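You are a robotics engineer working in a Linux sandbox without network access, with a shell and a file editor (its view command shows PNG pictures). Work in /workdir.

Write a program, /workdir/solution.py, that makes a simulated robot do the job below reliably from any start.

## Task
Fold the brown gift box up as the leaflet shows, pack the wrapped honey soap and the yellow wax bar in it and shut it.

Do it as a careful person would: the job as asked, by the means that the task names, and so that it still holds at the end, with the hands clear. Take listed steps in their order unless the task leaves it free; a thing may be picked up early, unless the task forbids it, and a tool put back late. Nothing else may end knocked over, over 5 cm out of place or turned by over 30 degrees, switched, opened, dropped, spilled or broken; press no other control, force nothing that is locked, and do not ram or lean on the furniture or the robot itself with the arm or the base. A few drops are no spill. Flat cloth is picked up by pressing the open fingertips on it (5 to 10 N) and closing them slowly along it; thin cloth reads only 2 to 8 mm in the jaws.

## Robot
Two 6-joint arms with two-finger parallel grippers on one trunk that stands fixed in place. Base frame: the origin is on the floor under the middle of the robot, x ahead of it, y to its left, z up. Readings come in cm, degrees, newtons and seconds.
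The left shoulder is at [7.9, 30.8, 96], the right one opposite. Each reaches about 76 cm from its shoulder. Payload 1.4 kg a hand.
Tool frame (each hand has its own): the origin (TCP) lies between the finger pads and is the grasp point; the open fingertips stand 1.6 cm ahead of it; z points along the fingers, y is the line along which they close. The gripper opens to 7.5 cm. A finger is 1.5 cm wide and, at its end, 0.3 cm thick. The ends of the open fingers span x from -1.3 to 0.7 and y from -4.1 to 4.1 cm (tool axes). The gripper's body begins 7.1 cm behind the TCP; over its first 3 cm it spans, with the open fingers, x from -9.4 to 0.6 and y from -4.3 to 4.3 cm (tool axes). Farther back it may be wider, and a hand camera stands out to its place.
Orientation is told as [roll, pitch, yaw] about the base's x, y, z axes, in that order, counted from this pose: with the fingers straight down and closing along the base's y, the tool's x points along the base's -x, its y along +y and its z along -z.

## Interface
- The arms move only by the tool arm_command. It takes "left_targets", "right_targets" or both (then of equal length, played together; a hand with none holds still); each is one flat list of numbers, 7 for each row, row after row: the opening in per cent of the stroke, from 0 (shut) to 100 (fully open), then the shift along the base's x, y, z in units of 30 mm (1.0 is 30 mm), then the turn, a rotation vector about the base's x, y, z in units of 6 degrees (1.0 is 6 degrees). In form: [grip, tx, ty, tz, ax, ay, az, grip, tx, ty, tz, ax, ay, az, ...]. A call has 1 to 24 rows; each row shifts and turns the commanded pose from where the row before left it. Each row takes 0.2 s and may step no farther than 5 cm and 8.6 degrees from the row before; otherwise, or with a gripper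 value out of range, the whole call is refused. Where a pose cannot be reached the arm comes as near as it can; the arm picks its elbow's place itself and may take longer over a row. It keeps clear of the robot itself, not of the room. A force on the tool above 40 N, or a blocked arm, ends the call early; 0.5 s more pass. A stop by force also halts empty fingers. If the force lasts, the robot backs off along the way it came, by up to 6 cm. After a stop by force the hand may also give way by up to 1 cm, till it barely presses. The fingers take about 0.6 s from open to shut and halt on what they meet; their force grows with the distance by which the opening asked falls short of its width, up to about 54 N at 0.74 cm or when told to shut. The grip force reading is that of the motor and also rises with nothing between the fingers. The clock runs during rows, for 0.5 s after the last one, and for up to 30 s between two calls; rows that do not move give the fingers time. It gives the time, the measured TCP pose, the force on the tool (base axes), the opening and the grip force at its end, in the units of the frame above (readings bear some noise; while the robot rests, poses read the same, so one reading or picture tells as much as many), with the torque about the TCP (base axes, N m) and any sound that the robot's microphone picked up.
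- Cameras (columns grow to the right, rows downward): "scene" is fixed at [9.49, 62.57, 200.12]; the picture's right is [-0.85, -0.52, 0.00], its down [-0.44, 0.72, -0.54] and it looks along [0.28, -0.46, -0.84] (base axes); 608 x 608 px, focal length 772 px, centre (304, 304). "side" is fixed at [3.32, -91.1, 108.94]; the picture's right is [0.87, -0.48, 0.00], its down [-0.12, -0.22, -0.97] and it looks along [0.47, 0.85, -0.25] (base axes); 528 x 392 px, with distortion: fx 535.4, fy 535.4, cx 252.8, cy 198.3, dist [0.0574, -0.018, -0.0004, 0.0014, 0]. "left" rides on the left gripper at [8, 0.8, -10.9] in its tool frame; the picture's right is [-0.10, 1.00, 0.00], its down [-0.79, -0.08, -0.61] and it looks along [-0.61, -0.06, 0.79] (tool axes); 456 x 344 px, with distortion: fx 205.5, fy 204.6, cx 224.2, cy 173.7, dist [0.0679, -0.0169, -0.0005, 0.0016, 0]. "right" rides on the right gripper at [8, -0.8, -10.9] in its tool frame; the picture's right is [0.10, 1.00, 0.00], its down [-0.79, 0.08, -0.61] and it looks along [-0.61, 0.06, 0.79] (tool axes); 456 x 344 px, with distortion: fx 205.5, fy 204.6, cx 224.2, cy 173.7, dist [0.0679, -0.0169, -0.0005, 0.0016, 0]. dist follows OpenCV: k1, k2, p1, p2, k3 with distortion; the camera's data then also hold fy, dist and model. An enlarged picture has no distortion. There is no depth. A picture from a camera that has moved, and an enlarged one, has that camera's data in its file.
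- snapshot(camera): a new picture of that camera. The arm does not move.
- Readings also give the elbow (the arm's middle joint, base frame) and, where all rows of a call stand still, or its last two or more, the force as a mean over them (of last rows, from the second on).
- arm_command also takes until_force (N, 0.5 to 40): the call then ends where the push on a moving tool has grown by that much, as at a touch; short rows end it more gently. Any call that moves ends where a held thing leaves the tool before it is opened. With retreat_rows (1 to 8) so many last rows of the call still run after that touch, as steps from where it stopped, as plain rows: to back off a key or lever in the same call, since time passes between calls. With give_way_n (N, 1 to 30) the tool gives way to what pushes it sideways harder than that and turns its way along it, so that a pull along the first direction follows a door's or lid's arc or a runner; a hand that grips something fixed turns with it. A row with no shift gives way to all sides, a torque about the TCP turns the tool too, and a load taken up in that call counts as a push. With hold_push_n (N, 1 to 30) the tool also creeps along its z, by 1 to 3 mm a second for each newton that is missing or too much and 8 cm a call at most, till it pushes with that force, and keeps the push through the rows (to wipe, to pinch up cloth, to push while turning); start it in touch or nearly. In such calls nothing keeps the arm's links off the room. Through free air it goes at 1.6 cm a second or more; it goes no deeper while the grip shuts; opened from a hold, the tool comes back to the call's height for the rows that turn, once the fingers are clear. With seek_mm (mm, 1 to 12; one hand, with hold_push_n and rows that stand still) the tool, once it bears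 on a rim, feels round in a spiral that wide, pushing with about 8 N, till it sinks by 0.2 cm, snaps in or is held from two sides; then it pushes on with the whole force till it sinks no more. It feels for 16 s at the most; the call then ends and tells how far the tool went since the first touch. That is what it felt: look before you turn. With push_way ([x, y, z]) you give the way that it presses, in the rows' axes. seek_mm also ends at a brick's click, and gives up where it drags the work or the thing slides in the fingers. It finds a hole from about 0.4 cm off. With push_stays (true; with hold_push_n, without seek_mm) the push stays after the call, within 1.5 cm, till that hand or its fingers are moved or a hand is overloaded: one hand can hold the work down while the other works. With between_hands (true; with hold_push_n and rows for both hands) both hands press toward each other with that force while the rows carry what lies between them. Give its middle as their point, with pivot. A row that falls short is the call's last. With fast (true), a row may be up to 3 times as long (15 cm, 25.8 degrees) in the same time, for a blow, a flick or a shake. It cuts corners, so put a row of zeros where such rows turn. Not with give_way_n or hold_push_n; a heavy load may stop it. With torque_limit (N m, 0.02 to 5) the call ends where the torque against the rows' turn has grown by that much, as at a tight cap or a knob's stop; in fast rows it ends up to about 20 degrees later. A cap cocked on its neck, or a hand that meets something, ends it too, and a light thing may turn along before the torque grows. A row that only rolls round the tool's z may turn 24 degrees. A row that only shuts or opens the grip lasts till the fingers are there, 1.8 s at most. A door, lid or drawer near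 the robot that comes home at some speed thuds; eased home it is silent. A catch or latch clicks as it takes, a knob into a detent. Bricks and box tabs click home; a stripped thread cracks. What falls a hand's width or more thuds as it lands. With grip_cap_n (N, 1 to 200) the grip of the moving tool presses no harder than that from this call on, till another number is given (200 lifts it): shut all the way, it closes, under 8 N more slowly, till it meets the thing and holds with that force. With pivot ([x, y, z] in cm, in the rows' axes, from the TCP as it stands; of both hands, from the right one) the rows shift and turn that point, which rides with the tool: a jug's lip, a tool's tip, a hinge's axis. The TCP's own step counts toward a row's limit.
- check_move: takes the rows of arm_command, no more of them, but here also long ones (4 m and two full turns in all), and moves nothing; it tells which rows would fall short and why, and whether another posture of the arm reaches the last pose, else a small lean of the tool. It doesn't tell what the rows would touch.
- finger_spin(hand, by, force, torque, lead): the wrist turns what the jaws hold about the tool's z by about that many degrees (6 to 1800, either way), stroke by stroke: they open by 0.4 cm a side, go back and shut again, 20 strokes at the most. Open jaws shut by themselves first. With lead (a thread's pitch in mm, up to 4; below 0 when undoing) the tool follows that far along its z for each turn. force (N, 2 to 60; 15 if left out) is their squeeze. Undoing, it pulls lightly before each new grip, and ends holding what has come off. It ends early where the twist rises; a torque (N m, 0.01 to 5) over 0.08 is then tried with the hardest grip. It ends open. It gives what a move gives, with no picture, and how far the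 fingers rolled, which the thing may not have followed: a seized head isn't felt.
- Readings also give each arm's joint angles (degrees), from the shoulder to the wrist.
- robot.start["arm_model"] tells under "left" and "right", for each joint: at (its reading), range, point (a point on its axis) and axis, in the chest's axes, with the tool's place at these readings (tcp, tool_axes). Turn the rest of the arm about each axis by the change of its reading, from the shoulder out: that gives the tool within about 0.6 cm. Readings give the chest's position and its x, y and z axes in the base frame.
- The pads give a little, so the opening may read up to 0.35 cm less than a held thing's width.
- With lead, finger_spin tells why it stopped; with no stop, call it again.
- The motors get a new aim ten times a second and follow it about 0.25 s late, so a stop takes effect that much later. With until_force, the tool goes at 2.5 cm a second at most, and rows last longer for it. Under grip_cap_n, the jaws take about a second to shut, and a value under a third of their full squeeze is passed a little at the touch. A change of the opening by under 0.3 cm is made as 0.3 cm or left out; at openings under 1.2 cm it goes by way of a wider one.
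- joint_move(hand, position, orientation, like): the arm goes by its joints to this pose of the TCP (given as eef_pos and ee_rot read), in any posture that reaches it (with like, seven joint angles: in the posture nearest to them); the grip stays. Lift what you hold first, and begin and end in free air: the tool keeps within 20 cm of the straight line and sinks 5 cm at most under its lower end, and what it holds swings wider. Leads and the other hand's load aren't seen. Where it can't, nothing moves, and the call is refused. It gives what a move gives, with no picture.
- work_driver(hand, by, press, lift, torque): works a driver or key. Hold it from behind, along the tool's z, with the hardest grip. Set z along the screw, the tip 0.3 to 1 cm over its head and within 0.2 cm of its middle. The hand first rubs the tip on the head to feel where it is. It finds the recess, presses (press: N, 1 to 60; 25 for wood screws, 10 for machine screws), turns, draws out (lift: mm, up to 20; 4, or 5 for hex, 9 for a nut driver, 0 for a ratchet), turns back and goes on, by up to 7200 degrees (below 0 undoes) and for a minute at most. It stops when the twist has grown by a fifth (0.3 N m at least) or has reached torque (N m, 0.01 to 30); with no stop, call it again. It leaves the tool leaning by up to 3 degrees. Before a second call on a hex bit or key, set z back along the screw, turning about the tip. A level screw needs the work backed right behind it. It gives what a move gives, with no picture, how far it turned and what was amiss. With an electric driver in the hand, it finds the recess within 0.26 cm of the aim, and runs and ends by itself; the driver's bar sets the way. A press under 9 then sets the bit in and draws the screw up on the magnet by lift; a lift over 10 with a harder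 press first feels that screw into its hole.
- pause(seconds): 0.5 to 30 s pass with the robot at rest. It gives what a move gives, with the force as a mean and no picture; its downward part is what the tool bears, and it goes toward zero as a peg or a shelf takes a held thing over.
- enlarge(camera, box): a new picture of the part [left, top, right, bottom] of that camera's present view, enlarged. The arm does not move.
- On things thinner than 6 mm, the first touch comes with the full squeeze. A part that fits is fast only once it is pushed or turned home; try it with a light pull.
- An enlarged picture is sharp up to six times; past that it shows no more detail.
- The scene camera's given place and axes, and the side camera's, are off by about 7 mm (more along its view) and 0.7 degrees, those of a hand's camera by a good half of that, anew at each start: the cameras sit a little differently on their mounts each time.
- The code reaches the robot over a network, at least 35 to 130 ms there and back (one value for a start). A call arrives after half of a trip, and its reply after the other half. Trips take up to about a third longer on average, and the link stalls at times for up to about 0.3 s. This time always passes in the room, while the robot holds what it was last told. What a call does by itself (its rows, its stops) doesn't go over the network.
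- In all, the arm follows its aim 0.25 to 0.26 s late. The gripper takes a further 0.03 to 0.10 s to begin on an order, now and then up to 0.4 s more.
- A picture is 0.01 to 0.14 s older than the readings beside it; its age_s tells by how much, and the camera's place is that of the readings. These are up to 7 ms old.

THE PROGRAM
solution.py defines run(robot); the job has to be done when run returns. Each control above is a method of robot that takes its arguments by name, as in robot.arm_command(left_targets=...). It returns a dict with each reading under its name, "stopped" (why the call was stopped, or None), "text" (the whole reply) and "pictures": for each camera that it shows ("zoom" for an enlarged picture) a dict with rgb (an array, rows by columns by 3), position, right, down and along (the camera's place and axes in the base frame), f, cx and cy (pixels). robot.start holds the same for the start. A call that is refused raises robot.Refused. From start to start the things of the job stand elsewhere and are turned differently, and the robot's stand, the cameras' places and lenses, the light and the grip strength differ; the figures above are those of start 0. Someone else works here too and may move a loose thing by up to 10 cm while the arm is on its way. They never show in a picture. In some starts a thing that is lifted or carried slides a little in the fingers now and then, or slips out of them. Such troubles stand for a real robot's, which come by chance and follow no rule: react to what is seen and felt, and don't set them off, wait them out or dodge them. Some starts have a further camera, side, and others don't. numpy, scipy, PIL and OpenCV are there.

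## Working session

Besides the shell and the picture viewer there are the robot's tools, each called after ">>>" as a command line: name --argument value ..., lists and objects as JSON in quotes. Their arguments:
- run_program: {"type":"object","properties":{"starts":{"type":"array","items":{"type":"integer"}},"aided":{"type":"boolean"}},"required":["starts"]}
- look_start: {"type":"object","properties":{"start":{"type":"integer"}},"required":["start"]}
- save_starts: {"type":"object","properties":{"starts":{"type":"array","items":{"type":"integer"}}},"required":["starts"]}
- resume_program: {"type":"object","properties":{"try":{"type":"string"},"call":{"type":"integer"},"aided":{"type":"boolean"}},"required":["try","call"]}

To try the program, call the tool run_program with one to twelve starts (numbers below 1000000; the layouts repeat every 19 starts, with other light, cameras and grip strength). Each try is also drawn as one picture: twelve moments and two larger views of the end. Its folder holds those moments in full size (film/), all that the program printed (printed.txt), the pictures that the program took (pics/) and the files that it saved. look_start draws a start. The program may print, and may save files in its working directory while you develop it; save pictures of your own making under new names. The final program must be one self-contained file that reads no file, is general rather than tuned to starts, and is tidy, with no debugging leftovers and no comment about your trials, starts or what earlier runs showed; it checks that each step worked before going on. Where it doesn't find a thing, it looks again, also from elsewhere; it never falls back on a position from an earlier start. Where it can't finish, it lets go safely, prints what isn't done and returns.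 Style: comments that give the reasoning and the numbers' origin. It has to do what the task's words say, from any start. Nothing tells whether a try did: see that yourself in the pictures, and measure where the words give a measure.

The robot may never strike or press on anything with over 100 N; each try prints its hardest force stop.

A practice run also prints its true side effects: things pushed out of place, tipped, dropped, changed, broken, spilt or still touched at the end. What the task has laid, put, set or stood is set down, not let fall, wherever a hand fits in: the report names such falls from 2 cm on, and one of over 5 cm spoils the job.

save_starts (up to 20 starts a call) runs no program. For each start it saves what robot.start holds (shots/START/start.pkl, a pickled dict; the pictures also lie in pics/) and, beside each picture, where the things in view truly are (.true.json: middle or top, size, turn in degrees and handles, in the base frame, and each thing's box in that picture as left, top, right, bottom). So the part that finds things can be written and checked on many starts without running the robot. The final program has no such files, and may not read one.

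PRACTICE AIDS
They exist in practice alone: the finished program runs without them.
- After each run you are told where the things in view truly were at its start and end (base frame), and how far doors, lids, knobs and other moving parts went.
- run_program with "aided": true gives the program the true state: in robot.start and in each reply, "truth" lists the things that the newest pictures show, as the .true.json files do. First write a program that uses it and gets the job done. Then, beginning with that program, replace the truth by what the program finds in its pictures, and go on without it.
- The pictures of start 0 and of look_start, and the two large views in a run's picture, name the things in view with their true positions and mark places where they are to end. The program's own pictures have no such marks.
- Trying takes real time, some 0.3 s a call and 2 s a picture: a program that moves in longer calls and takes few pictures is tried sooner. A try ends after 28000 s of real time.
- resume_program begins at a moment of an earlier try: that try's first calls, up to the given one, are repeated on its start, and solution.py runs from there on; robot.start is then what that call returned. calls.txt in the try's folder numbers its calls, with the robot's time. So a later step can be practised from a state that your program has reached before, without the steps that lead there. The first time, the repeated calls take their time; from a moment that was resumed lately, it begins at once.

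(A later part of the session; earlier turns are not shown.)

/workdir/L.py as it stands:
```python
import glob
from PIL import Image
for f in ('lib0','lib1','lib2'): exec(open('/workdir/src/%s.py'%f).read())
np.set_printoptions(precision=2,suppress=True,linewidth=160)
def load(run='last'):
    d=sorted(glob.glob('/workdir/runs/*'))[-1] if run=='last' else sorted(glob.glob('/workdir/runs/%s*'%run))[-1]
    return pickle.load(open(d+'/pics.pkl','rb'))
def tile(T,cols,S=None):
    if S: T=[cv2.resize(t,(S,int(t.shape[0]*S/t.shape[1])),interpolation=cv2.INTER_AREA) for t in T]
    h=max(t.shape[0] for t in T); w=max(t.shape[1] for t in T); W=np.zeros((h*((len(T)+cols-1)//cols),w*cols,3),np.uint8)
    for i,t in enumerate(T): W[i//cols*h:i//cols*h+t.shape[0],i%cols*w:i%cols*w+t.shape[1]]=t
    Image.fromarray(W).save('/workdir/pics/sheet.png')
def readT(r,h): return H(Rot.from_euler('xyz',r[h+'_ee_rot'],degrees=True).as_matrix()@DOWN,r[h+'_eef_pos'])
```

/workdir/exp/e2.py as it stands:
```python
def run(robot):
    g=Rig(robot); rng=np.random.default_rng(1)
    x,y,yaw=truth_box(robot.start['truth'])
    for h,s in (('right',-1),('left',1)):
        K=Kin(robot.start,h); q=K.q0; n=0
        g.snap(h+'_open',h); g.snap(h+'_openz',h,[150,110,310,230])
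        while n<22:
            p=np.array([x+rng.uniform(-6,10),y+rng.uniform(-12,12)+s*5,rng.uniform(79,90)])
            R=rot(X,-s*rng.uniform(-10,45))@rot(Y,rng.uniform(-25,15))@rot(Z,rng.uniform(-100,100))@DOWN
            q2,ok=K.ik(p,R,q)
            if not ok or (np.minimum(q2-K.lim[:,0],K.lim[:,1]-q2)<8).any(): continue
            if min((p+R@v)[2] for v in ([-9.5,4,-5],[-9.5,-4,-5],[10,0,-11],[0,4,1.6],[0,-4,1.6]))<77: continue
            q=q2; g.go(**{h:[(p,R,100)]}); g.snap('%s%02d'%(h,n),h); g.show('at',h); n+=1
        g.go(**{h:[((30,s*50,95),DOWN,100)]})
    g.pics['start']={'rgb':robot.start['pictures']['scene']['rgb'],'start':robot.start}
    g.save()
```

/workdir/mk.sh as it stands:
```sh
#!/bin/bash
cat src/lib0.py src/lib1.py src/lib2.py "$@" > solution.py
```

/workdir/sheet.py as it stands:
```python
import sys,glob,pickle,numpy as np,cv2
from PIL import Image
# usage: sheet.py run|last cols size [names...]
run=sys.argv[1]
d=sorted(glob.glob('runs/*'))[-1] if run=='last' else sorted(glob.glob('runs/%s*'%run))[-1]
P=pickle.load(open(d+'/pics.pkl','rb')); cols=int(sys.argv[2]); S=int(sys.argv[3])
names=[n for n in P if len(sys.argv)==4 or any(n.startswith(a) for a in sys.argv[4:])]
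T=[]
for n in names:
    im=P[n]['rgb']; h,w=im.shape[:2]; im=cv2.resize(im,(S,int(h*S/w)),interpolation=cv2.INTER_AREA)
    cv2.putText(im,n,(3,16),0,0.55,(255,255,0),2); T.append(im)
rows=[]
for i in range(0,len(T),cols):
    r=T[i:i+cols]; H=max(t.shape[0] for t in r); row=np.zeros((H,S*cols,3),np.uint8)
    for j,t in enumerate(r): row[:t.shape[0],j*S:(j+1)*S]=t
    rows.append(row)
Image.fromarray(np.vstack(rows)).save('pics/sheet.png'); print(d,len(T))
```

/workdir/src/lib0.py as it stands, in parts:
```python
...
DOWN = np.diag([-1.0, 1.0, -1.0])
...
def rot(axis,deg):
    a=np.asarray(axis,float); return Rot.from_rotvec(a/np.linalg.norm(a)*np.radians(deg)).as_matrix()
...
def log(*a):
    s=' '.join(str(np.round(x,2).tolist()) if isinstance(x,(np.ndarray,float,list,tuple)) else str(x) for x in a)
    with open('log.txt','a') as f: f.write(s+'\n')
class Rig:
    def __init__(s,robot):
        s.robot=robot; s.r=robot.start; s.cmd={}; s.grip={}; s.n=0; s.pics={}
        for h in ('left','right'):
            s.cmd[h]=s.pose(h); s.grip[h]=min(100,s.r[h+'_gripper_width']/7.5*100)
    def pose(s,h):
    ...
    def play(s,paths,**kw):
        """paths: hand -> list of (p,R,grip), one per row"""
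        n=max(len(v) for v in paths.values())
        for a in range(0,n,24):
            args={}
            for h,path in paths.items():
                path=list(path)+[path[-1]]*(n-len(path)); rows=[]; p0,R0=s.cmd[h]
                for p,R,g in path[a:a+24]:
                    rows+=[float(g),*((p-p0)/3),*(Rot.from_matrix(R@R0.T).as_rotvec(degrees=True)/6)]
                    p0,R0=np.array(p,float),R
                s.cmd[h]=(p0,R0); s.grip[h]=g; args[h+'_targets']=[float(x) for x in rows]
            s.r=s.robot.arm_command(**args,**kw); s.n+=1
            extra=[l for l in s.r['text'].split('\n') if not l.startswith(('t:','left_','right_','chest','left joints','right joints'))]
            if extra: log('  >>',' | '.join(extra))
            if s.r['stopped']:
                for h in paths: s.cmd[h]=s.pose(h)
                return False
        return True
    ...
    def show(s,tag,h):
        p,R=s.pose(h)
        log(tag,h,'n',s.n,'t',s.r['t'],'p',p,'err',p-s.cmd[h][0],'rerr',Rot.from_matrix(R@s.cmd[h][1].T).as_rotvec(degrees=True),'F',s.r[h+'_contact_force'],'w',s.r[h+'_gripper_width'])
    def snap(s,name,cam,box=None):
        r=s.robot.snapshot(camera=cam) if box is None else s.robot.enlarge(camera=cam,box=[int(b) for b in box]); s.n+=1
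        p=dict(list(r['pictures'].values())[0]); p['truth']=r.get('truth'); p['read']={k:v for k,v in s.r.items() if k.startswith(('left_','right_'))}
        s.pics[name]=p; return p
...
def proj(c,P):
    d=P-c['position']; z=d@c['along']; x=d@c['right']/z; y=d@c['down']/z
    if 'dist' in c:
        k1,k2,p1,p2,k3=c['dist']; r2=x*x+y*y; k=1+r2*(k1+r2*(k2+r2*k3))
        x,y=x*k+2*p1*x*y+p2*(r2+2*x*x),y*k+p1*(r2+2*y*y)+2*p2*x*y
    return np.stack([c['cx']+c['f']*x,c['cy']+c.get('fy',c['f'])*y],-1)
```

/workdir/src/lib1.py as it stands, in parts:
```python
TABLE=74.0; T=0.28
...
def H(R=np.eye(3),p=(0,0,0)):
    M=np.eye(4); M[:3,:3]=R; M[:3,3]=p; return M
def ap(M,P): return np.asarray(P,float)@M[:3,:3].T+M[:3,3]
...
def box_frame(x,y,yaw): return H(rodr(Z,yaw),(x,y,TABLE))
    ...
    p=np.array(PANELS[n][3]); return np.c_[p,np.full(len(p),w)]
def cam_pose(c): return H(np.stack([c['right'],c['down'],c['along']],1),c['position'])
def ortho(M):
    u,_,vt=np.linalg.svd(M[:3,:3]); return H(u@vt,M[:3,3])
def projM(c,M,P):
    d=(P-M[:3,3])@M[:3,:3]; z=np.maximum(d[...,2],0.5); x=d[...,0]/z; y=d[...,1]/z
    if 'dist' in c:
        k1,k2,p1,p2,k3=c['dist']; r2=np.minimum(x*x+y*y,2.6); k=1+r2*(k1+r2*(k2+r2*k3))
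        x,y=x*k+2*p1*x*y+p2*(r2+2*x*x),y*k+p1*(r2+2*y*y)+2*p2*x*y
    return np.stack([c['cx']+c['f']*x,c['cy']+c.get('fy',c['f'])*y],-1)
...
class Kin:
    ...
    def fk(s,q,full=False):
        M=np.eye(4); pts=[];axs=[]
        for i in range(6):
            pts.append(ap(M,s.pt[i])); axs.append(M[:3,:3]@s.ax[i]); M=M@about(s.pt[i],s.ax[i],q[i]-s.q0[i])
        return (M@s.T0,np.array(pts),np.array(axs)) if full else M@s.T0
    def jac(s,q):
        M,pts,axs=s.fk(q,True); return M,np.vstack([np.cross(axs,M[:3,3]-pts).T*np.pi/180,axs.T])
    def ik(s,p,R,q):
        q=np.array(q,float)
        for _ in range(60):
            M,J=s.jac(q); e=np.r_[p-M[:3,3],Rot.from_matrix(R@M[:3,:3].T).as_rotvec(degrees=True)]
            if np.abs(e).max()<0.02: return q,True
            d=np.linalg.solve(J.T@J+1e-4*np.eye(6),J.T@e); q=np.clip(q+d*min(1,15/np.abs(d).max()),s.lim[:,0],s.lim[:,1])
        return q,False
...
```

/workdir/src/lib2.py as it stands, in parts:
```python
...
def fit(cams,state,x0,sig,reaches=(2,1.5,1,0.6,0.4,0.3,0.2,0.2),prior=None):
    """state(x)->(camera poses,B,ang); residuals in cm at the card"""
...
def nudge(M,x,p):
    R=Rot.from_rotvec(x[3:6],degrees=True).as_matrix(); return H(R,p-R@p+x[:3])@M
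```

View /workdir/pics/sheet.png

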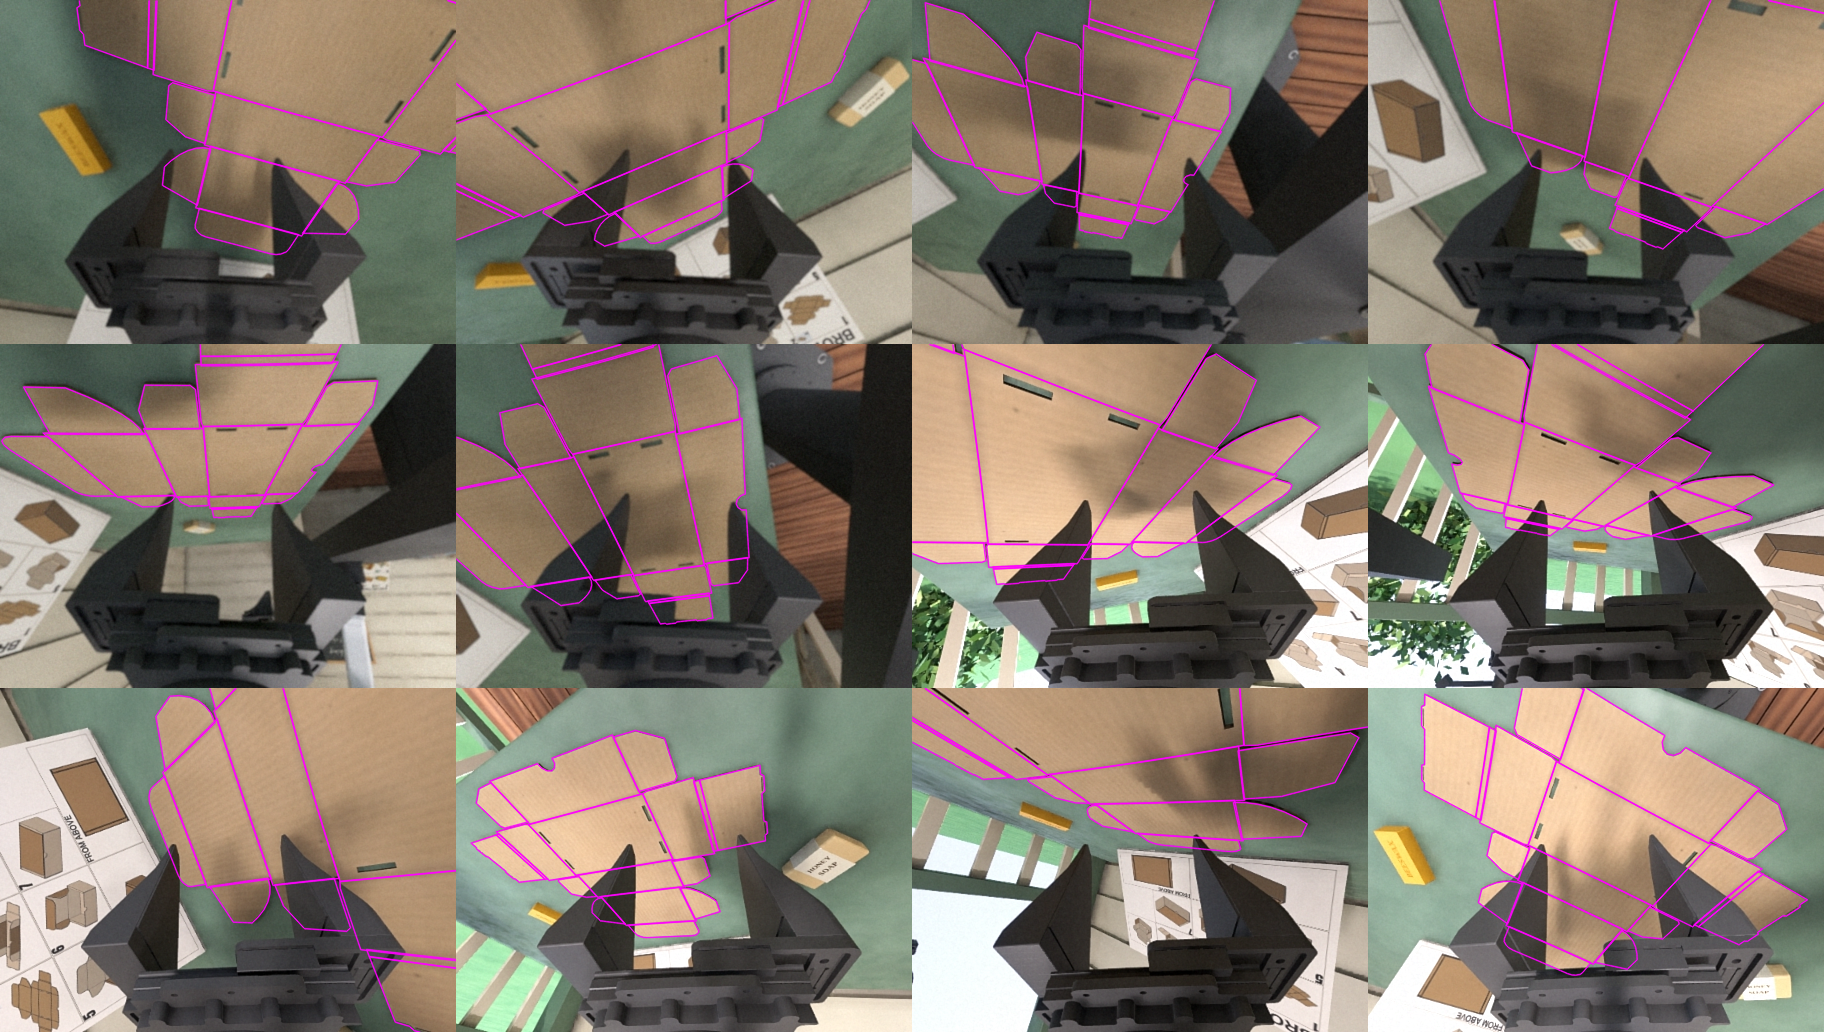

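```bash
cd /workdir; cat > a2.py <<'EOF'
from L import *
from scipy.optimize import least_squares
D=pickle.load(open('exp/cal1.pkl','rb')); st=load('007')['start']['start']
for h in ('right','left'):
    K=Kin(st,h); rows=[]
    qp=K.q0
    for n,(x,i,r,M0) in D.items():
        if not n.startswith(h): continue
        Tr=readT(r,h); q=np.array(r[h+'_joint angles'])[[0,1,3,4,5,6]]
        Mt=nudge(M0,x,Tr[:3,3]); C=np.linalg.inv(Tr)@M0
        M,pts,axs=K.fk(q,True)
        # gravity torque: rough masses at the links
        coms=[(1,(pts[1]+pts[2])/2,1.4),(2,(pts[2]+pts[3])/2,1.0),(3,pts[4],.45),(4,pts[5],.4),(5,ap(M,[-4.4,0,-9]),.7)]
        tau=np.array([sum(np.cross(c-pts[j],-Z*m*9.81)@axs[j] for k,c,m in coms if k>=j) for j in range(6)])/100
        rows.append((q,Tr,Mt,C,tau,np.sign(q-qp),i['sd'].max())); qp=q
    print(h,'fk vs read',np.abs([K.fk(r[0])[:3,3]-r[1][:3,3] for r in rows]).max(0))
    def res(p,use):
        o=[]
        for q,Tr,Mt,C,tau,sg,sd in rows:
            dq=p[:6]*use[0]+p[18:24]*tau*use[3]+p[24:30]*sg*use[4]+p[30:36]*np.sign(tau)*use[5]+p[36:42]*(q-K.q0)/50*use[6]
            Tm=K.fk(q+dq)@np.linalg.inv(K.fk(q))@Tr
            Tm=nudge(Tm,p[12:18]*use[2],np.array([35,0,80.]))@nudge(np.eye(4),p[6:12]*use[1],C[:3,3])
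            Tt=Mt@np.linalg.inv(C)
            o.append(np.r_[Tm[:3,3]-Tt[:3,3],0.2*Rot.from_matrix(Tm[:3,:3]@Tt[:3,:3].T).as_rotvec(degrees=True)])
        return np.array(o)
    for use in ([1,1,0,0,0,0,0],[0,1,1,0,0,0,0],[1,1,1,0,0,0,0],[1,1,0,1,0,0,0],[1,1,0,0,1,0,0],[1,1,0,0,0,1,0],[1,1,0,0,0,0,1],[1,1,1,1,0,0,0],[1,1,1,1,1,1,1]):
        s=least_squares(lambda p:np.r_[res(p,use).ravel(),p*0.02],np.zeros(42)); e=res(s.x,use)
        print(use,'rms',np.sqrt((e**2).mean(0))*[1,1,1,5,5,5]); 
        if use[2]+use[3]==2 or sum(use)==2 or (sum(use)==3 and use[2]==1): print('     ',*[s.x[6*i:6*i+6] for i in range(7) if use[i]])
EOF
python3 a2.py
```

```text
right fk vs read [0.07 0.06 0.05]
[1, 1, 0, 0, 0, 0, 0] rms [0.12 0.12 0.13 0.35 0.39 0.26]
      [-1.5  -0.21  0.88 -0.5  -1.83  2.2 ] [ 0.64  0.53 -0.6   0.01 -0.2   2.5 ]
[0, 1, 1, 0, 0, 0, 0] rms [0.15 0.18 0.22 0.68 0.74 0.42]
      [ 0.69  1.15 -0.48 -0.89 -0.15  5.77] [ 0.08 -0.54  0.08  0.38  0.13 -0.3 ]
[1, 1, 1, 0, 0, 0, 0] rms [0.09 0.08 0.07 0.24 0.28 0.21]
      [-0.83  1.14  0.96 -0.72 -2.46  2.36] [ 0.63  0.57 -0.57 -0.04 -0.15  2.92] [ 0.64 -0.5   0.63 -0.38 -1.68 -0.23]
[1, 1, 0, 1, 0, 0, 0] rms [0.1  0.12 0.12 0.33 0.23 0.26]
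[1, 1, 0, 0, 1, 0, 0] rms [0.12 0.11 0.13 0.34 0.38 0.27]
[1, 1, 0, 0, 0, 1, 0] rms [0.11 0.11 0.13 0.35 0.32 0.26]
[1, 1, 0, 0, 0, 0, 1] rms [0.11 0.1  0.13 0.35 0.27 0.26]
[1, 1, 1, 1, 0, 0, 0] rms [0.08 0.08 0.06 0.19 0.18 0.2 ]
      [-0.85  0.4   1.17 -0.4  -2.51  2.36] [ 0.63  0.57 -0.34 -0.06 -0.15  2.94] [ 0.74 -0.47  0.79 -0.21 -1.95 -0.21] [ 0.    0.07 -0.07  0.63  1.36  0.01]
[1, 1, 1, 1, 1, 1, 1] rms [0.07 0.06 0.05 0.2  0.2  0.15]
      [-0.6   0.76  0.92 -0.93 -2.62  2.32] [ 0.63  0.58 -0.45 -0.1  -0.17  2.93] [ 0.53 -0.5   0.87 -0.46 -1.79 -0.06] [-0.   -0.01 -0.17  0.77  0.6   0.  ] [-0.02 -0.   -0.   -0.09 -0.01 -0.09] [-0.    0.76  0.92  0.2  -0.07 -0.03] [-0.27 -0.19 -0.21  0.64 -0.33  0.12]
left fk vs read [0.05 0.05 0.07]
[1, 1, 0, 0, 0, 0, 0] rms [0.08 0.08 0.06 0.19 0.2  0.23]
      [ 0.54 -0.07  0.71 -1.12  1.94  2.45] [ 0.18 -0.44 -0.19  0.19  0.2  -0.8 ]
[0, 1, 1, 0, 0, 0, 0] rms [0.11 0.09 0.14 0.36 0.31 0.3 ]
      [ 0.16 -0.96 -0.3  -0.17  0.14 -3.21] [ 0.13  0.02 -0.37  0.67 -1.26  0.14]
[1, 1, 1, 0, 0, 0, 0] rms [0.07 0.07 0.04 0.15 0.15 0.18]
      [ 0.26  0.63  0.27 -0.94  1.63  2.37] [ 0.16 -0.44 -0.24  0.27  0.28 -1.  ] [-0.09 -0.08  0.26 -0.06 -0.73 -0.18]
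[1, 1, 0, 1, 0, 0, 0] rms [0.08 0.06 0.05 0.18 0.14 0.23]
[1, 1, 0, 0, 1, 0, 0] rms [0.07 0.06 0.06 0.19 0.21 0.21]
[1, 1, 0, 0, 0, 1, 0] rms [0.07 0.08 0.06 0.18 0.19 0.23]
[1, 1, 0, 0, 0, 0, 1] rms [0.07 0.05 0.06 0.17 0.15 0.24]
[1, 1, 1, 1, 0, 0, 0] rms [0.08 0.05 0.03 0.15 0.08 0.19]
      [ 0.22  0.18 -0.56 -1.12  1.59  2.58] [ 0.15 -0.37 -0.1   0.26  0.33 -0.67] [-0.09 -0.12  0.28 -0.13 -0.66 -0.12] [-0.    0.01  0.21  0.25  0.74  0.01]
[1, 1, 1, 1, 1, 1, 1] rms [0.06 0.04 0.03 0.14 0.06 0.17]
      [ 0.22 -0.25 -0.22 -0.48  1.58  2.33] [ 0.17 -0.45 -0.17  0.28  0.35 -1.01] [-0.18  0.01 -0.26  0.33 -0.31 -0.13] [ 0.    0.03  0.15 -0.03  1.85 -0.  ] [-0.08 -0.02 -0.01 -0.06 -0.01 -0.07] [ 0.   -0.25 -0.22 -0.48  0.03  0.06] [ 0.02 -0.21 -0.21 -0.28  0.81  0.04]
```

```bash
cd /workdir
cat > src/lib3.py <<'EOF'
def inv(M): return H(M[:3,:3].T,-M[:3,:3].T@M[:3,3])
def rv(R): return Rot.from_matrix(R).as_rotvec(degrees=True)
def diff(A,B): return np.r_[A[:3,3]-B[:3,3],rv(A[:3,:3]@B[:3,:3].T)]
def blend(A,B,t): return H(Rot.from_rotvec(rv(B[:3,:3]@A[:3,:3].T)*t,degrees=True).as_matrix()@A[:3,:3],A[:3,3]+(B[:3,3]-A[:3,3])*t)
TIP=np.array([0.05,0,1.6])
def at(p,R,local=TIP): return H(R,np.asarray(p,float)-R@np.asarray(local,float))
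def shifted(M,d): return H(M[:3,:3],M[:3,3]+d)
class Arm(Kin):
    SIG=np.r_[[1.5,1.5,1.5,2,2.5,2.5],[.6,.6,.6,.8,1.2,.5],[.4,.4,.4,.7,.7,2.],[.01,.1,.15,.5,.7,.01]]
    def __init__(s,start,h):
        Kin.__init__(s,start,h); s.h=h; s.side=1 if h=='left' else -1; s.par=np.zeros(24)
        s.eye=inv(s.read(start))@ortho(cam_pose(start['pictures'][h])); s.eye0=s.eye.copy()
        s.grip=min(100,start[h+'_gripper_width']/.075); s.sync(start)
    def read(s,r): return H(Rot.from_euler('xyz',r[s.h+'_ee_rot'],degrees=True).as_matrix()@DOWN,r[s.h+'_eef_pos'])
    def joints(s,r): return np.array(r[s.h+'_joint angles'])[[0,1,3,4,5,6]]
    def sync(s,r): s.cmd=s.read(r); s.q=s.joints(r); s.goal=s.where(r); s.bias=np.zeros(3)
    def load(s,q):
        M,pts,axs=s.fk(q,True); c=np.array([(pts[1]+pts[2])/2,(pts[2]+pts[3])/2,pts[4],pts[5],ap(M,[-4.4,0,-9])]); m=np.array([1.4,1,.45,.4,.7])
        return np.array([np.cross(m[max(j-1,0):]@(c[max(j-1,0):]-pts[j]),-Z)@axs[j] for j in range(6)])*.098
    def true(s,q,par=None,tau=None):
        p=s.par if par is None else par; tau=s.load(q) if tau is None else tau
        return nudge(s.fk(q+p[:6]+p[18:]*tau),p[6:12],np.array([35,0,80.]))@nudge(np.eye(4),p[12:18],np.zeros(3))
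    def where(s,r,par=None):
        q=s.joints(r); return s.true(q,par)@inv(s.fk(q))@s.read(r)
    def solve(s,M,q):
        q=np.array(q,float)
        for _ in range(40):
            e=diff(M,s.true(q))
            if np.abs(e).max()<0.02: return q,True
            J=s.jac(q)[1]; d=np.linalg.solve(J.T@J+1e-4*np.eye(6),J.T@e); q=np.clip(q+d*min(1,15/np.abs(d).max()),s.lim[:,0],s.lim[:,1])
        return q,False
class Bot:
    def __init__(s,robot,state=None):
        s.robot=robot; s.r=robot.start; s.pics={}; s.sounds=[]
        if state: s.__dict__.update(pickle.load(open(state,'rb')))
        else:
            s.L=Arm(s.r,'left'); s.R=Arm(s.r,'right'); s.n=0; s.cams={k:{a:b for a,b in v.items()} for k,v in s.r['pictures'].items()}; s.B=None; s.ang={}
    def mark(s,name):
        d={k:v for k,v in s.__dict__.items() if k not in ('robot','pics')}
        for k in 'LR': d[k]=dict(d[k].__dict__)
        pickle.dump(d,open('state_%s.pkl'%name,'wb')); log('MARK',name,'call',s.n)
    def call(s,name,**kw):
        r=getattr(s.robot,name)(**kw); s.n+=1
        if 'left_eef_pos' in r:
            s.r=r; extra=[l for l in r['text'].split('\n') if not l.startswith(('t:','left_','right_','chest','left joints','right joints'))]
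            if extra: log('  >>',s.n,' | '.join(extra))
        return r
    def path(s,arm,wps,step,deg):
        out=[]; M0,g=arm.goal,arm.grip
        for w in wps:
            if not isinstance(w,np.ndarray): M,g=(M0 if w[0] is None else w[0]),w[1]
            else: M=w
            d=diff(M,M0); n=max(1,int(np.ceil(max(np.linalg.norm(d[:3])/step,np.linalg.norm(d[3:])/deg)-1e-6)))
            out+=[(blend(M0,M,i/n),g) for i in range(1,n+1)]; M0=M
        return out
    def move(s,*jobs,step=3.0,deg=7.5,**opt):
        """move(arm,[poses],arm2,[poses])"""
        P={a:s.path(a,w,step,deg) for a,w in zip(jobs[::2],jobs[1::2])}; n=max(map(len,P.values()))
        for k in range(0,n,24):
            args={}
            for a,path in P.items():
                rows=[]
                for M,g in (path+[path[-1]]*(n-len(path)))[k:k+24]:
                    a.q,ok=a.solve(shifted(M,a.bias),a.q)
                    if not ok: log('UNREACH',a.h,M[:3,3],a.q); raise RuntimeError('unreachable')
                    C=a.fk(a.q); d=diff(C,a.cmd); rows+=[float(g),*map(float,d[:3]/3),*map(float,d[3:]/6)]; a.cmd,a.goal,a.grip=C,M,g
                args[a.h+'_targets']=rows
            r=s.call('arm_command',**args,**opt)
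            if r['stopped']:
                for a in P: a.sync(r)
                return False
        return True
    def trim(s,*arms,n=2,tol=0.06):
        for _ in range(n):
            jobs=[]
            for a in arms:
                e=a.goal[:3,3]-a.where(s.r)[:3,3]
                if np.linalg.norm(e)>tol: a.bias=a.bias+e; jobs+=[a,[a.goal]]
            if jobs: s.move(*jobs)
    def show(s,tag,a):
        M=a.where(s.r); tip=ap(M,TIP); loc=ap(inv(s.B),tip) if s.B is not None else tip
        log(tag,a.h,'n',s.n,'tip',loc,'err',diff(M,a.goal),'F',s.r[a.h+'_contact_force'],'w',s.r[a.h+'_gripper_width'])
    def snap(s,name,cam,box=None):
        r=s.call('snapshot',camera=cam) if box is None else s.call('enlarge',camera=cam,box=[int(b) for b in box])
        p=dict(list(r['pictures'].values())[0]); p['truth']=r.get('truth'); p['read']={k:v for k,v in s.r.items() if k.startswith(('left_','right_'))}
        if cam in('left','right'): a=s.L if cam=='left' else s.R; p['M']=a.where(s.r)@a.eye
        p['B']=s.B
        if name: s.pics[name]=dict(p)
        return p
    def zoom(s,name,cam,P,half):
        c=s.cams[cam]; q=proj(c,np.array(P,float)); r=half*c['f']/np.linalg.norm(np.array(P)-c['position'])
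        Hh,W=c['rgb'].shape[:2]; r=min(r,Hh/2); q=np.clip(q,r,[W-r,Hh-r])
        return s.snap(name,cam,[q[0]-r,q[1]-r,q[0]+r,q[1]+r])
    def peek(s,name,loc=(0,0,3),half=20,cams=('scene','side')):
        for c in cams: p=s.zoom(name+'_'+c[:2],c,ap(s.B,loc),half)
        tr={t['name'][15:]:t for t in (p['truth'] or [])}
        log('PEEK',name,' '.join('%s=%d'%(k.replace('left ','L').replace('right ','R').replace(' ',''),t['now']) for k,t in sorted(tr.items()) if 'now' in t and abs(t['now'])>1),'box',tr['']['centre']+[tr['']['yaw'],tr['']['tilt']] if '' in tr else None)
    def save(s): pickle.dump(s.pics,open('pics.pkl','wb'))
def restore(robot,path):
    b=Bot(robot,path)
    for k in 'LR':
        a=Arm.__new__(Arm); a.__dict__.update(getattr(b,k)); setattr(b,k,a)
    return b
def tip_pixels(c,M,width):
    """the two fingertips' ends in an enlarged picture over the card; M: camera in tool frame"""
    g=cv2.GaussianBlur(c['rgb'][...,0].astype(np.float32),(0,0),1.0); out=[]; s=c['f']/14.4
    for y in (-1,1):
        q=projM(c,M,np.array([0.6,y*(width/2+.15),1.55])); x0,y0=np.maximum(q-1.3*s,0).astype(int); x1,y1=(q+[1.3*s,2*s]).astype(int)
        w=g[y0:y1,x0:x1]; m=(w<(np.percentile(w,5)+np.median(w[:int(.4*s)]))/2).astype(np.uint8)
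        n,l,st,_=cv2.connectedComponentsWithStats(m); m=l==1+np.argmax(st[1:,4])
        top=np.argmax(m.sum(1)>=2); k=int(.25*s); xs=np.nonzero(m[top:top+k])[1]
        out.append([x0+xs.mean()+.5,y0+top])
    return np.array(out)
def calibrate(b,arm,views):
    from scipy.optimize import least_squares
    D=[(arm.joints(r),inv(arm.fk(arm.joints(r)))@arm.read(r),arm.load(arm.joints(r)),M@inv(arm.eye)) for r,M in views]
    def res(p): return np.array([diff(arm.true(q,p,tau)@E,M) for q,E,tau,M in D])
    w=np.array([1/.08]*3+[1/.25]*3)
    s=least_squares(lambda p:np.r_[(res(p)*w).ravel(),p/arm.SIG],arm.par,loss='soft_l1'); arm.par=s.x
    log('cal',arm.h,'rms',np.sqrt((res(s.x)**2).mean(0)),'par',s.x)
EOF
sed -i 's#src/lib2.py#src/lib2.py src/lib3.py#' mk.sh; sed -i "s/'lib2')/'lib2','lib3')/" L.py
cat > exp/e3.py <<'EOF'
from scipy.optimize import least_squares
def do_cal(b):
    B=b.B; c0=B[:3,3]+[2,0,0]
    for arm in (b.R,b.L):
        s=arm.side; views=[]
        poses=[(0,3,13,0,0,0),(3,6,12,25,0,45),(0,8,13,20,0,90),(6,4,11,10,-20,0),(2,0,12,35,-10,-40),(0,4,13,10,0,-85),(-3,10,10,45,0,0),(4,12,14,-5,10,50)]
        for i,(x,y,z,rx,ry,rz) in enumerate(poses):
            M=at(c0+[x,s*y,z],rot(X,-s*rx)@rot(Y,ry)@rot(Z,-s*rz)@DOWN)
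            b.move(arm,[(M,100)])
            if i==0:
                c=b.snap(arm.h+'tips',arm.h,[140,105,310,232]); q=tip_pixels(c,arm.eye0,7.5)
                P=np.array([[.6,-3.9,1.55],[.6,3.9,1.55]]); f=least_squares(lambda d:(projM(c,shifted(arm.eye0,d),P)-q).ravel(),np.zeros(3))
                arm.eye=shifted(arm.eye0,f.x); log('eye',arm.h,f.x,f.fun); b.pics[arm.h+'tips']['q']=q
            c=b.snap(arm.h+'c%d'%i,arm.h); M0=c['M']; p=ap(M0@inv(arm.eye),TIP)
            x,info=fit([c],lambda x:([nudge(M0,x,p)],B,{}),np.zeros(6),[1,1,1,5,5,5],reaches=(3,3,2,2,1.5,1,.6,.4,.3,.2,.2) if i<2 else (1.5,1,.6,.4,.3,.2,.2))
            log('view',i,x,info['n'],info['of'],info['rms']); views.append((c['read'],nudge(M0,x,p)))
            if i in (0,3,7): calibrate(b,arm,views); arm.sync(b.r)
        b.move(arm,[at((30,s*35,92),DOWN)])
def run(robot):
    b=Bot(robot); b.B=box_frame(35.6,-8.92,-97.8)
    try:
        do_cal(b); b.mark('cal')
        # stiffness and table height
        for arm in (b.L,b.R):
            p=ap(b.B,(-arm.side*3,0,T)); b.move(arm,[(at(p+[0,0,8],DOWN),0),at(p+[0,0,1],DOWN)]); b.trim(arm); b.show('above',arm)
            for z in (.5,.2,0,-.2,-.4,-.6,-.8,-1,-1.3):
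                b.move(arm,[at(p+[0,0,z],DOWN)]*2); b.show('z %.1f'%z,arm)
            b.peek('press'+arm.h,(-arm.side*3,0,2),6)
            b.move(arm,[at(p+[0,0,10],DOWN),at((30,arm.side*35,92),DOWN)])
    finally: b.save()
EOF
./mk.sh exp/e3.py
```

```text
(no output)
```

>>> run_program --starts '[1]' --aided true

```text
start 1: the program crashed; ended at 25 s after 18 calls; force stops 0; side effects: none; picture: runs/008_start1/film.png
truly, at the start (base frame, cm): brown gift box middle [35.6, -8.9, 74.1], turned -98.0 degrees; wrapped honey soap middle [48.4, 18.2, 75.0], turned 131.0 degrees; brown gift box inside top [36.0, -9.0, 74.3], turned -98.0 degrees; yellow wax bar middle [48.1, -35.0, 74.8], turned -161.0 degrees; brown gift box right inner wall middle [33.0, -28.2, 74.1], turned to 0.0 degrees (shut 90.0, open 0.0); brown gift box left inner wall middle [38.2, 10.3, 74.1], turned to 0.0 degrees (shut 90.0, open 0.0); brown gift box right wall top middle [33.4, -24.8, 74.1], turned to 0.0 degrees (shut 90.0, open 0.0); brown gift box left wall top middle [37.7, 6.9, 74.1], turned to 0.0 degrees (shut 90.0, open 0.0); brown gift box right outer wall middle [33.9, -21.3, 74.1], turned to -0.0 degrees (shut 90.0, open 0.0); brown gift box left front ear middle [28.8, 3.5, 74.1], turned to -0.0 degrees (shut 90.0, open 0.0); brown gift box right front ear middle [25.7, -19.1, 74.1], turned to -0.0 degrees (shut 90.0, open 0.0); brown gift box right back ear middle [42.4, -21.3, 74.1], turned to 0.0 degrees (shut 90.0, open 0.0); brown gift box left outer wall middle [37.3, 3.5, 74.1], turned to -0.0 degrees (shut 90.0, open 0.0)
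truly, at the end (base frame, cm): brown gift box middle [35.6, -8.9, 74.1], turned -98.0 degrees; wrapped honey soap middle [48.4, 18.2, 75.0], turned 131.0 degrees; brown gift box inside top [36.0, -9.0, 74.3], turned -98.0 degrees; yellow wax bar middle [48.1, -35.0, 74.8], turned -161.0 degrees; brown gift box right inner wall middle [33.0, -28.2, 74.1], turned to 0.0 degrees (shut 90.0, open 0.0); brown gift box right wall top middle [33.4, -24.8, 74.1], turned to 0.0 degrees (shut 90.0, open 0.0); brown gift box right outer wall middle [33.9, -21.3, 74.1], turned to -0.0 degrees (shut 90.0, open 0.0); brown gift box right front ear middle [25.7, -19.1, 74.1], turned to -0.0 degrees (shut 90.0, open 0.0); brown gift box right back ear middle [42.4, -21.3, 74.1], turned to 0.0 degrees (shut 90.0, open 0.0); brown gift box right lid wing middle [51.0, -21.6, 74.1], turned to 0.0 degrees (shut 90.0, open 0.0); brown gift box front wall middle [27.1, -7.8, 74.1], turned to 0.0 degrees (shut 90.0, open 0.0); brown gift box back wall middle [44.1, -10.1, 74.1], turned to -0.0 degrees (shut 90.0, open 0.0); brown gift box lid middle [52.4, -11.2, 74.1], turned to -0.0 degrees (shut 90.0, open 0.0); brown gift box left inner wall middle [38.2, 10.3, 74.1], turned to 0.0 degrees (shut 90.0, open 0.0); brown gift box left wall top middle [37.7, 6.9, 74.1], turned to 0.0 degrees (shut 90.0, open 0.0); brown gift box tuck flap middle [60.3, -12.3, 74.1], turned to -0.0 degrees (shut 90.0, open 0.0)
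truly, parts that move: brown gift box right inner wall turns from 90 (shut) to 0 (open) degrees: 0 at the start, 0 to 0 on the way, 0 at the end; brown gift box left inner wall turns from 90 (shut) to 0 (open) degrees: 0 at the start, 0 to 0 on the way, 0 at the end; brown gift box right wall top turns from 90 (shut) to 0 (open) degrees: 0 at the start, 0 to 0 on the way, 0 at the end; brown gift box left wall top turns from 90 (shut) to 0 (open) degrees: 0 at the start, 0 to 0 on the way, 0 at the end; brown gift box right outer wall turns from 90 (shut) to 0 (open) degrees: -0 at the start, -0 to -0 on the way, -0 at the end; brown gift box left front ear turns from 90 (shut) to 0 (open) degrees: -0 at the start, -0 to -0 on the way, -0 at the end; brown gift box right front ear turns from 90 (shut) to 0 (open) degrees: -0 at the start, -0 to -0 on the way, -0 at the end; brown gift box right back ear turns from 90 (shut) to 0 (open) degrees: 0 at the start, 0 to 0 on the way, 0 at the end
Traceback (most recent call last):
  File "solution.py", line 354, in run
    do_cal(b); b.mark('cal')
    ~~~~~~^^^
  File "solution.py", line 341, in do_cal
    b.move(arm,[(M,100)])
    ~~~~~~^^^^^^^^^^^^^^^
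  File "solution.py", line 277, in move
    if not ok: log('UNREACH',a.h,M[:3,3],a.q); raise RuntimeError('unreachable')
                                               ^^^^^^^^^^^^^^^^^^^^^^^^^^^^^^^^^
RuntimeError: unreachable
```

```bash
cd /workdir; cut -c1-200 $(ls -d runs/* | tail -1)/log.txt; python3 sheet.py last 3 450 righttips lefttips press
```

```text
eye right [0.55, 0.0, -0.4] [-0.04, 0.44, 0.04, -0.45]
view 0 [-0.05, 0.18, 0.05, 0.97, 0.28, -6.78] 142 200 0.06
cal right rms [0.0, 0.0, 0.0, 0.01, 0.0, 0.02] par [-0.68, -0.1, 0.07, -0.06, -0.86, 4.09, -0.09, -0.0, -0.02, 0.1, -0.12, -0.1, 0.04, -0.0, 0.01, -0.07, -0.02, 1.89, -0.0, -0.0, 0.0, -0.0, -0.0, -0.0
view 1 [-0.18, -0.22, 0.17, 0.46, 0.02, 0.5] 155 183 0.05
view 2 [-0.12, -0.47, 0.04, 0.63, 0.12, 0.3] 148 168 0.05
view 3 [-0.31, -0.24, 0.0, 0.07, 0.4, 0.85] 125 139 0.05
cal right rms [0.02, 0.06, 0.02, 0.12, 0.05, 0.2] par [-0.85, 0.14, 0.4, -0.78, -2.06, 4.49, 0.22, -0.56, 0.07, -0.57, -0.63, 0.14, 0.18, 0.17, -0.16, 0.0, -0.21, 1.31, -0.0, 0.01, 0.04, 0.63, -0.18, 
view 4 [-0.22, -0.24, -0.02, 0.26, -0.18, 0.39] 86 148 0.04
view 5 [-0.18, -0.19, -0.04, 0.23, 0.04, -0.16] 132 176 0.06
view 6 [0.13, -0.03, -0.15, 0.52, -0.2, 0.26] 138 200 0.06
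view 7 [-0.03, -0.03, -0.13, 0.43, 0.09, -0.3] 153 242 0.05
cal right rms [0.07, 0.09, 0.04, 0.18, 0.1, 0.2] par [-0.9, 0.55, 0.17, -0.5, -2.31, 4.3, 0.22, -0.58, 0.13, -0.45, -1.26, 0.14, 0.06, 0.12, -0.23, -0.01, -0.12, 1.44, 0.0, 0.02, 0.03, 0.66, -0.17, 0.
UNREACH left [37.65, -5.92, 88.6] [44.89, 70.51, 14.87, 88.0, 90.0, 44.89]
runs/008_start1 1
```

View /workdir/pics/sheet.png

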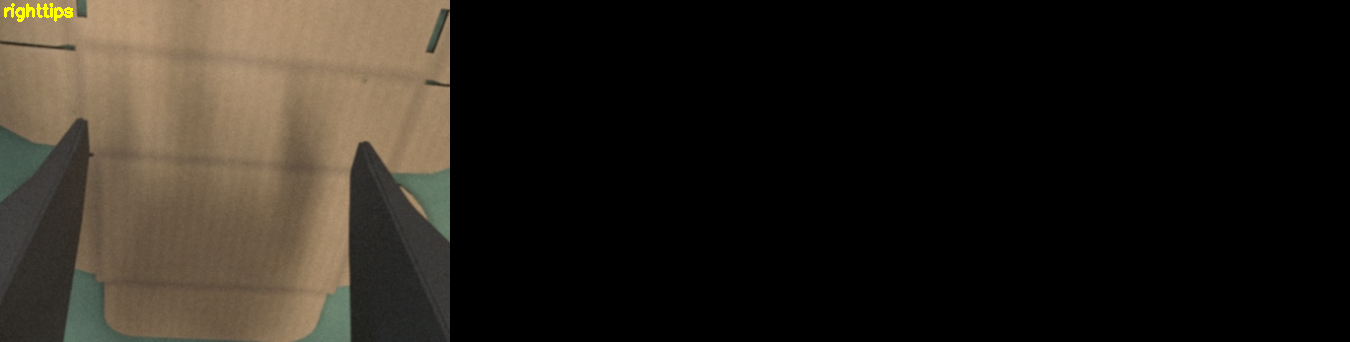

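```bash
cd /workdir; cat > a3.py <<'EOF'
from L import *
st=pickle.load(open('shots/1/start.pkl','rb')); K=Kin(st,'left')
for name,R in (('down',DOWN),('down fin-y',rot(Z,-90)@DOWN),('down fin+y',rot(Z,90)@DOWN),('tilt x20',rot(X,-20)@DOWN),('tilt y-20',rot(Y,-20)@DOWN),('tilt y+20',rot(Y,20)@DOWN),('tilt y+45',rot(Y,45)@DOWN),('tilt x45',rot(X,-45)@DOWN),('tilt x80',rot(X,-80)@DOWN),('tilt x-20',rot(X,20)@DOWN)):
    print(name)
    for z in (74.3,81,87,92):
        o=[]
        for y in (-12,-6,0,6,12,22):
            ok=[]; q=K.q0
            for x in np.arange(16,60,1.):
                M=at((x,y,z),R); q2,k=K.ik(M[:3,3],R,q)
                if k and q2[2]>12: ok.append(x); q=q2
            o.append('y%d:%s'%(y,'%d-%d'%(min(ok),max(ok)) if ok else '-'))
        print('   z',z,*o)
EOF
time python3 a3.py
```

```text
down
   z 74.3 y-12:16-34 y-6:16-41 y0:16-45 y6:16-49 y12:16-51 y22:16-54
   z 81 y-12:16-33 y-6:16-39 y0:16-44 y6:16-48 y12:16-50 y22:16-53
   z 87 y-12:16-29 y-6:16-36 y0:16-42 y6:16-45 y12:16-48 y22:16-51
   z 92 y-12:16-23 y-6:16-32 y0:16-38 y6:16-42 y12:16-45 y22:16-48
down fin-y
   z 74.3 y-12:16-32 y-6:16-40 y0:16-46 y6:16-51 y12:16-54 y22:16-58
   z 81 y-12:16-30 y-6:16-39 y0:16-45 y6:16-50 y12:16-53 y22:16-57
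   z 87 y-12:16-25 y-6:16-36 y0:16-42 y6:16-47 y12:16-51 y22:16-54
   z 92 y-12:- y-6:16-30 y0:16-38 y6:16-43 y12:16-47 y22:16-51
down fin+y
   z 74.3 y-12:- y-6:- y0:- y6:43-55 y12:32-57 y22:16-59
   z 81 y-12:- y-6:- y0:- y6:43-54 y12:32-56 y22:16-58
   z 87 y-12:- y-6:- y0:- y6:43-52 y12:32-54 y22:16-56
   z 92 y-12:- y-6:- y0:- y6:43-49 y12:32-51 y22:16-53
tilt x20
   z 74.3 y-12:16-43 y-6:16-47 y0:16-50 y6:16-53 y12:16-54 y22:16-55
   z 81 y-12:16-42 y-6:16-46 y0:16-49 y6:16-52 y12:16-53 y22:16-54
   z 87 y-12:16-40 y-6:16-45 y0:16-48 y6:16-50 y12:16-52 y22:16-52
   z 92 y-12:16-38 y-6:16-42 y0:16-46 y6:16-48 y12:16-49 y22:16-49
tilt y-20
   z 74.3 y-12:16-43 y-6:16-50 y0:16-54 y6:16-58 y12:16-59 y22:16-59
   z 81 y-12:16-42 y-6:16-48 y0:16-53 y6:16-57 y12:16-59 y22:16-59
   z 87 y-12:16-39 y-6:16-46 y0:16-51 y6:16-55 y12:16-58 y22:16-59
   z 92 y-12:16-35 y-6:16-43 y0:16-49 y6:16-53 y12:16-56 y22:16-58
tilt y+20
   z 74.3 y-12:16-26 y-6:16-32 y0:16-37 y6:16-40 y12:16-43 y22:16-45
   z 81 y-12:16-24 y-6:16-30 y0:16-35 y6:16-38 y12:16-40 y22:16-43
   z 87 y-12:16-20 y-6:16-26 y0:16-31 y6:16-34 y12:16-37 y22:16-39
   z 92 y-12:- y-6:16-21 y0:16-25 y6:16-29 y12:16-31 y22:16-33
tilt y+45
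   z 74.3 y-12:- y-6:16-21 y0:16-25 y6:16-28 y12:16-30 y22:16-32
   z 81 y-12:- y-6:16-18 y0:16-22 y6:16-25 y12:16-27 y22:16-29
   z 87 y-12:- y-6:- y0:16-18 y6:16-21 y12:16-23 y22:16-24
   z 92 y-12:- y-6:- y0:- y6:- y12:16-16 y22:16-17
tilt x45
   z 74.3 y-12:16-50 y-6:16-53 y0:16-54 y6:16-55 y12:16-55 y22:16-54
   z 81 y-12:16-50 y-6:16-52 y0:16-54 y6:16-55 y12:16-55 y22:16-54
   z 87 y-12:16-49 y-6:16-51 y0:16-53 y6:16-54 y12:16-54 y22:16-52
   z 92 y-12:16-47 y-6:16-50 y0:16-52 y6:16-52 y12:16-53 y22:16-50
tilt x80
   z 74.3 y-12:27-54 y-6:30-56 y0:29-57 y6:26-57 y12:16-54 y22:16-41
   z 81 y-12:23-56 y-6:26-58 y0:26-59 y6:23-58 y12:16-55 y22:16-38
   z 87 y-12:16-56 y-6:20-58 y0:21-59 y6:19-58 y12:16-55 y22:16-33
   z 92 y-12:16-56 y-6:16-58 y0:16-59 y6:18-58 y12:16-54 y22:16-20
tilt x-20
   z 74.3 y-12:16-16 y-6:16-30 y0:16-38 y6:16-43 y12:16-47 y22:16-52
   z 81 y-12:- y-6:16-25 y0:16-35 y6:16-41 y12:16-46 y22:16-51
   z 87 y-12:- y-6:- y0:16-28 y6:16-36 y12:16-42 y22:16-48
   z 92 y-12:- y-6:- y0:- y6:16-27 y12:16-36 y22:16-44
real	0m52.476s
user	0m52.614s
sys	0m0.040s
```

```bash
cd /workdir
python3 - <<'EOF'
s=open('exp/e3.py').read()
s=s.replace("c0=B[:3,3]+[2,0,0]","c0=np.array([34,0,TABLE])")
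s=s.replace("[(0,3,13,0,0,0),(3,6,12,25,0,45),(0,8,13,20,0,90),(6,4,11,10,-20,0),(2,0,12,35,-10,-40),(0,4,13,10,0,-85),(-3,10,10,45,0,0),(4,12,14,-5,10,50)]","[(0,0,13,5,0,0),(3,6,12,25,0,45),(0,8,13,20,0,90),(8,2,11,10,-20,0),(2,0,12,35,-10,-30),(0,4,13,10,0,-50),(-3,8,10,50,0,0),(2,12,13,-5,10,50)]")
s=s[:s.index('def run')]
open('exp/cal.py','w').write(s)
EOF
cat > exp/e3.py <<'EOF'
def run(robot):
    b=Bot(robot); b.B=box_frame(35.6,-8.92,-97.8)
    try:
        do_cal(b); b.mark('cal')
        arm=b.R
        p=ap(b.B,(0,6,T)); b.move(arm,[(at(p+[0,0,8],DOWN),100),at(p+[0,0,1],DOWN)]); b.trim(arm); b.show('above',arm)
        for z in (.5,.2,0,-.2,-.4,-.6,-.8,-1):
            b.move(arm,[at(p+[0,0,z],DOWN)]*2); b.show('z %.1f'%z,arm)
        b.peek('press'+arm.h,(0,6,2),6)
        b.move(arm,[at(p+[0,0,-.6],DOWN),at(p+[-2,9,-.6],rot(Z,8)@DOWN)],step=1); b.show('drag',arm)
        b.peek('drag',(0,6,2),26)
        b.move(arm,[shifted(arm.goal,[0,0,10]),at((30,arm.side*35,92),DOWN)])
    finally: b.save()
EOF
./mk.sh exp/cal.py exp/e3.py
```

```text
(no output)
```

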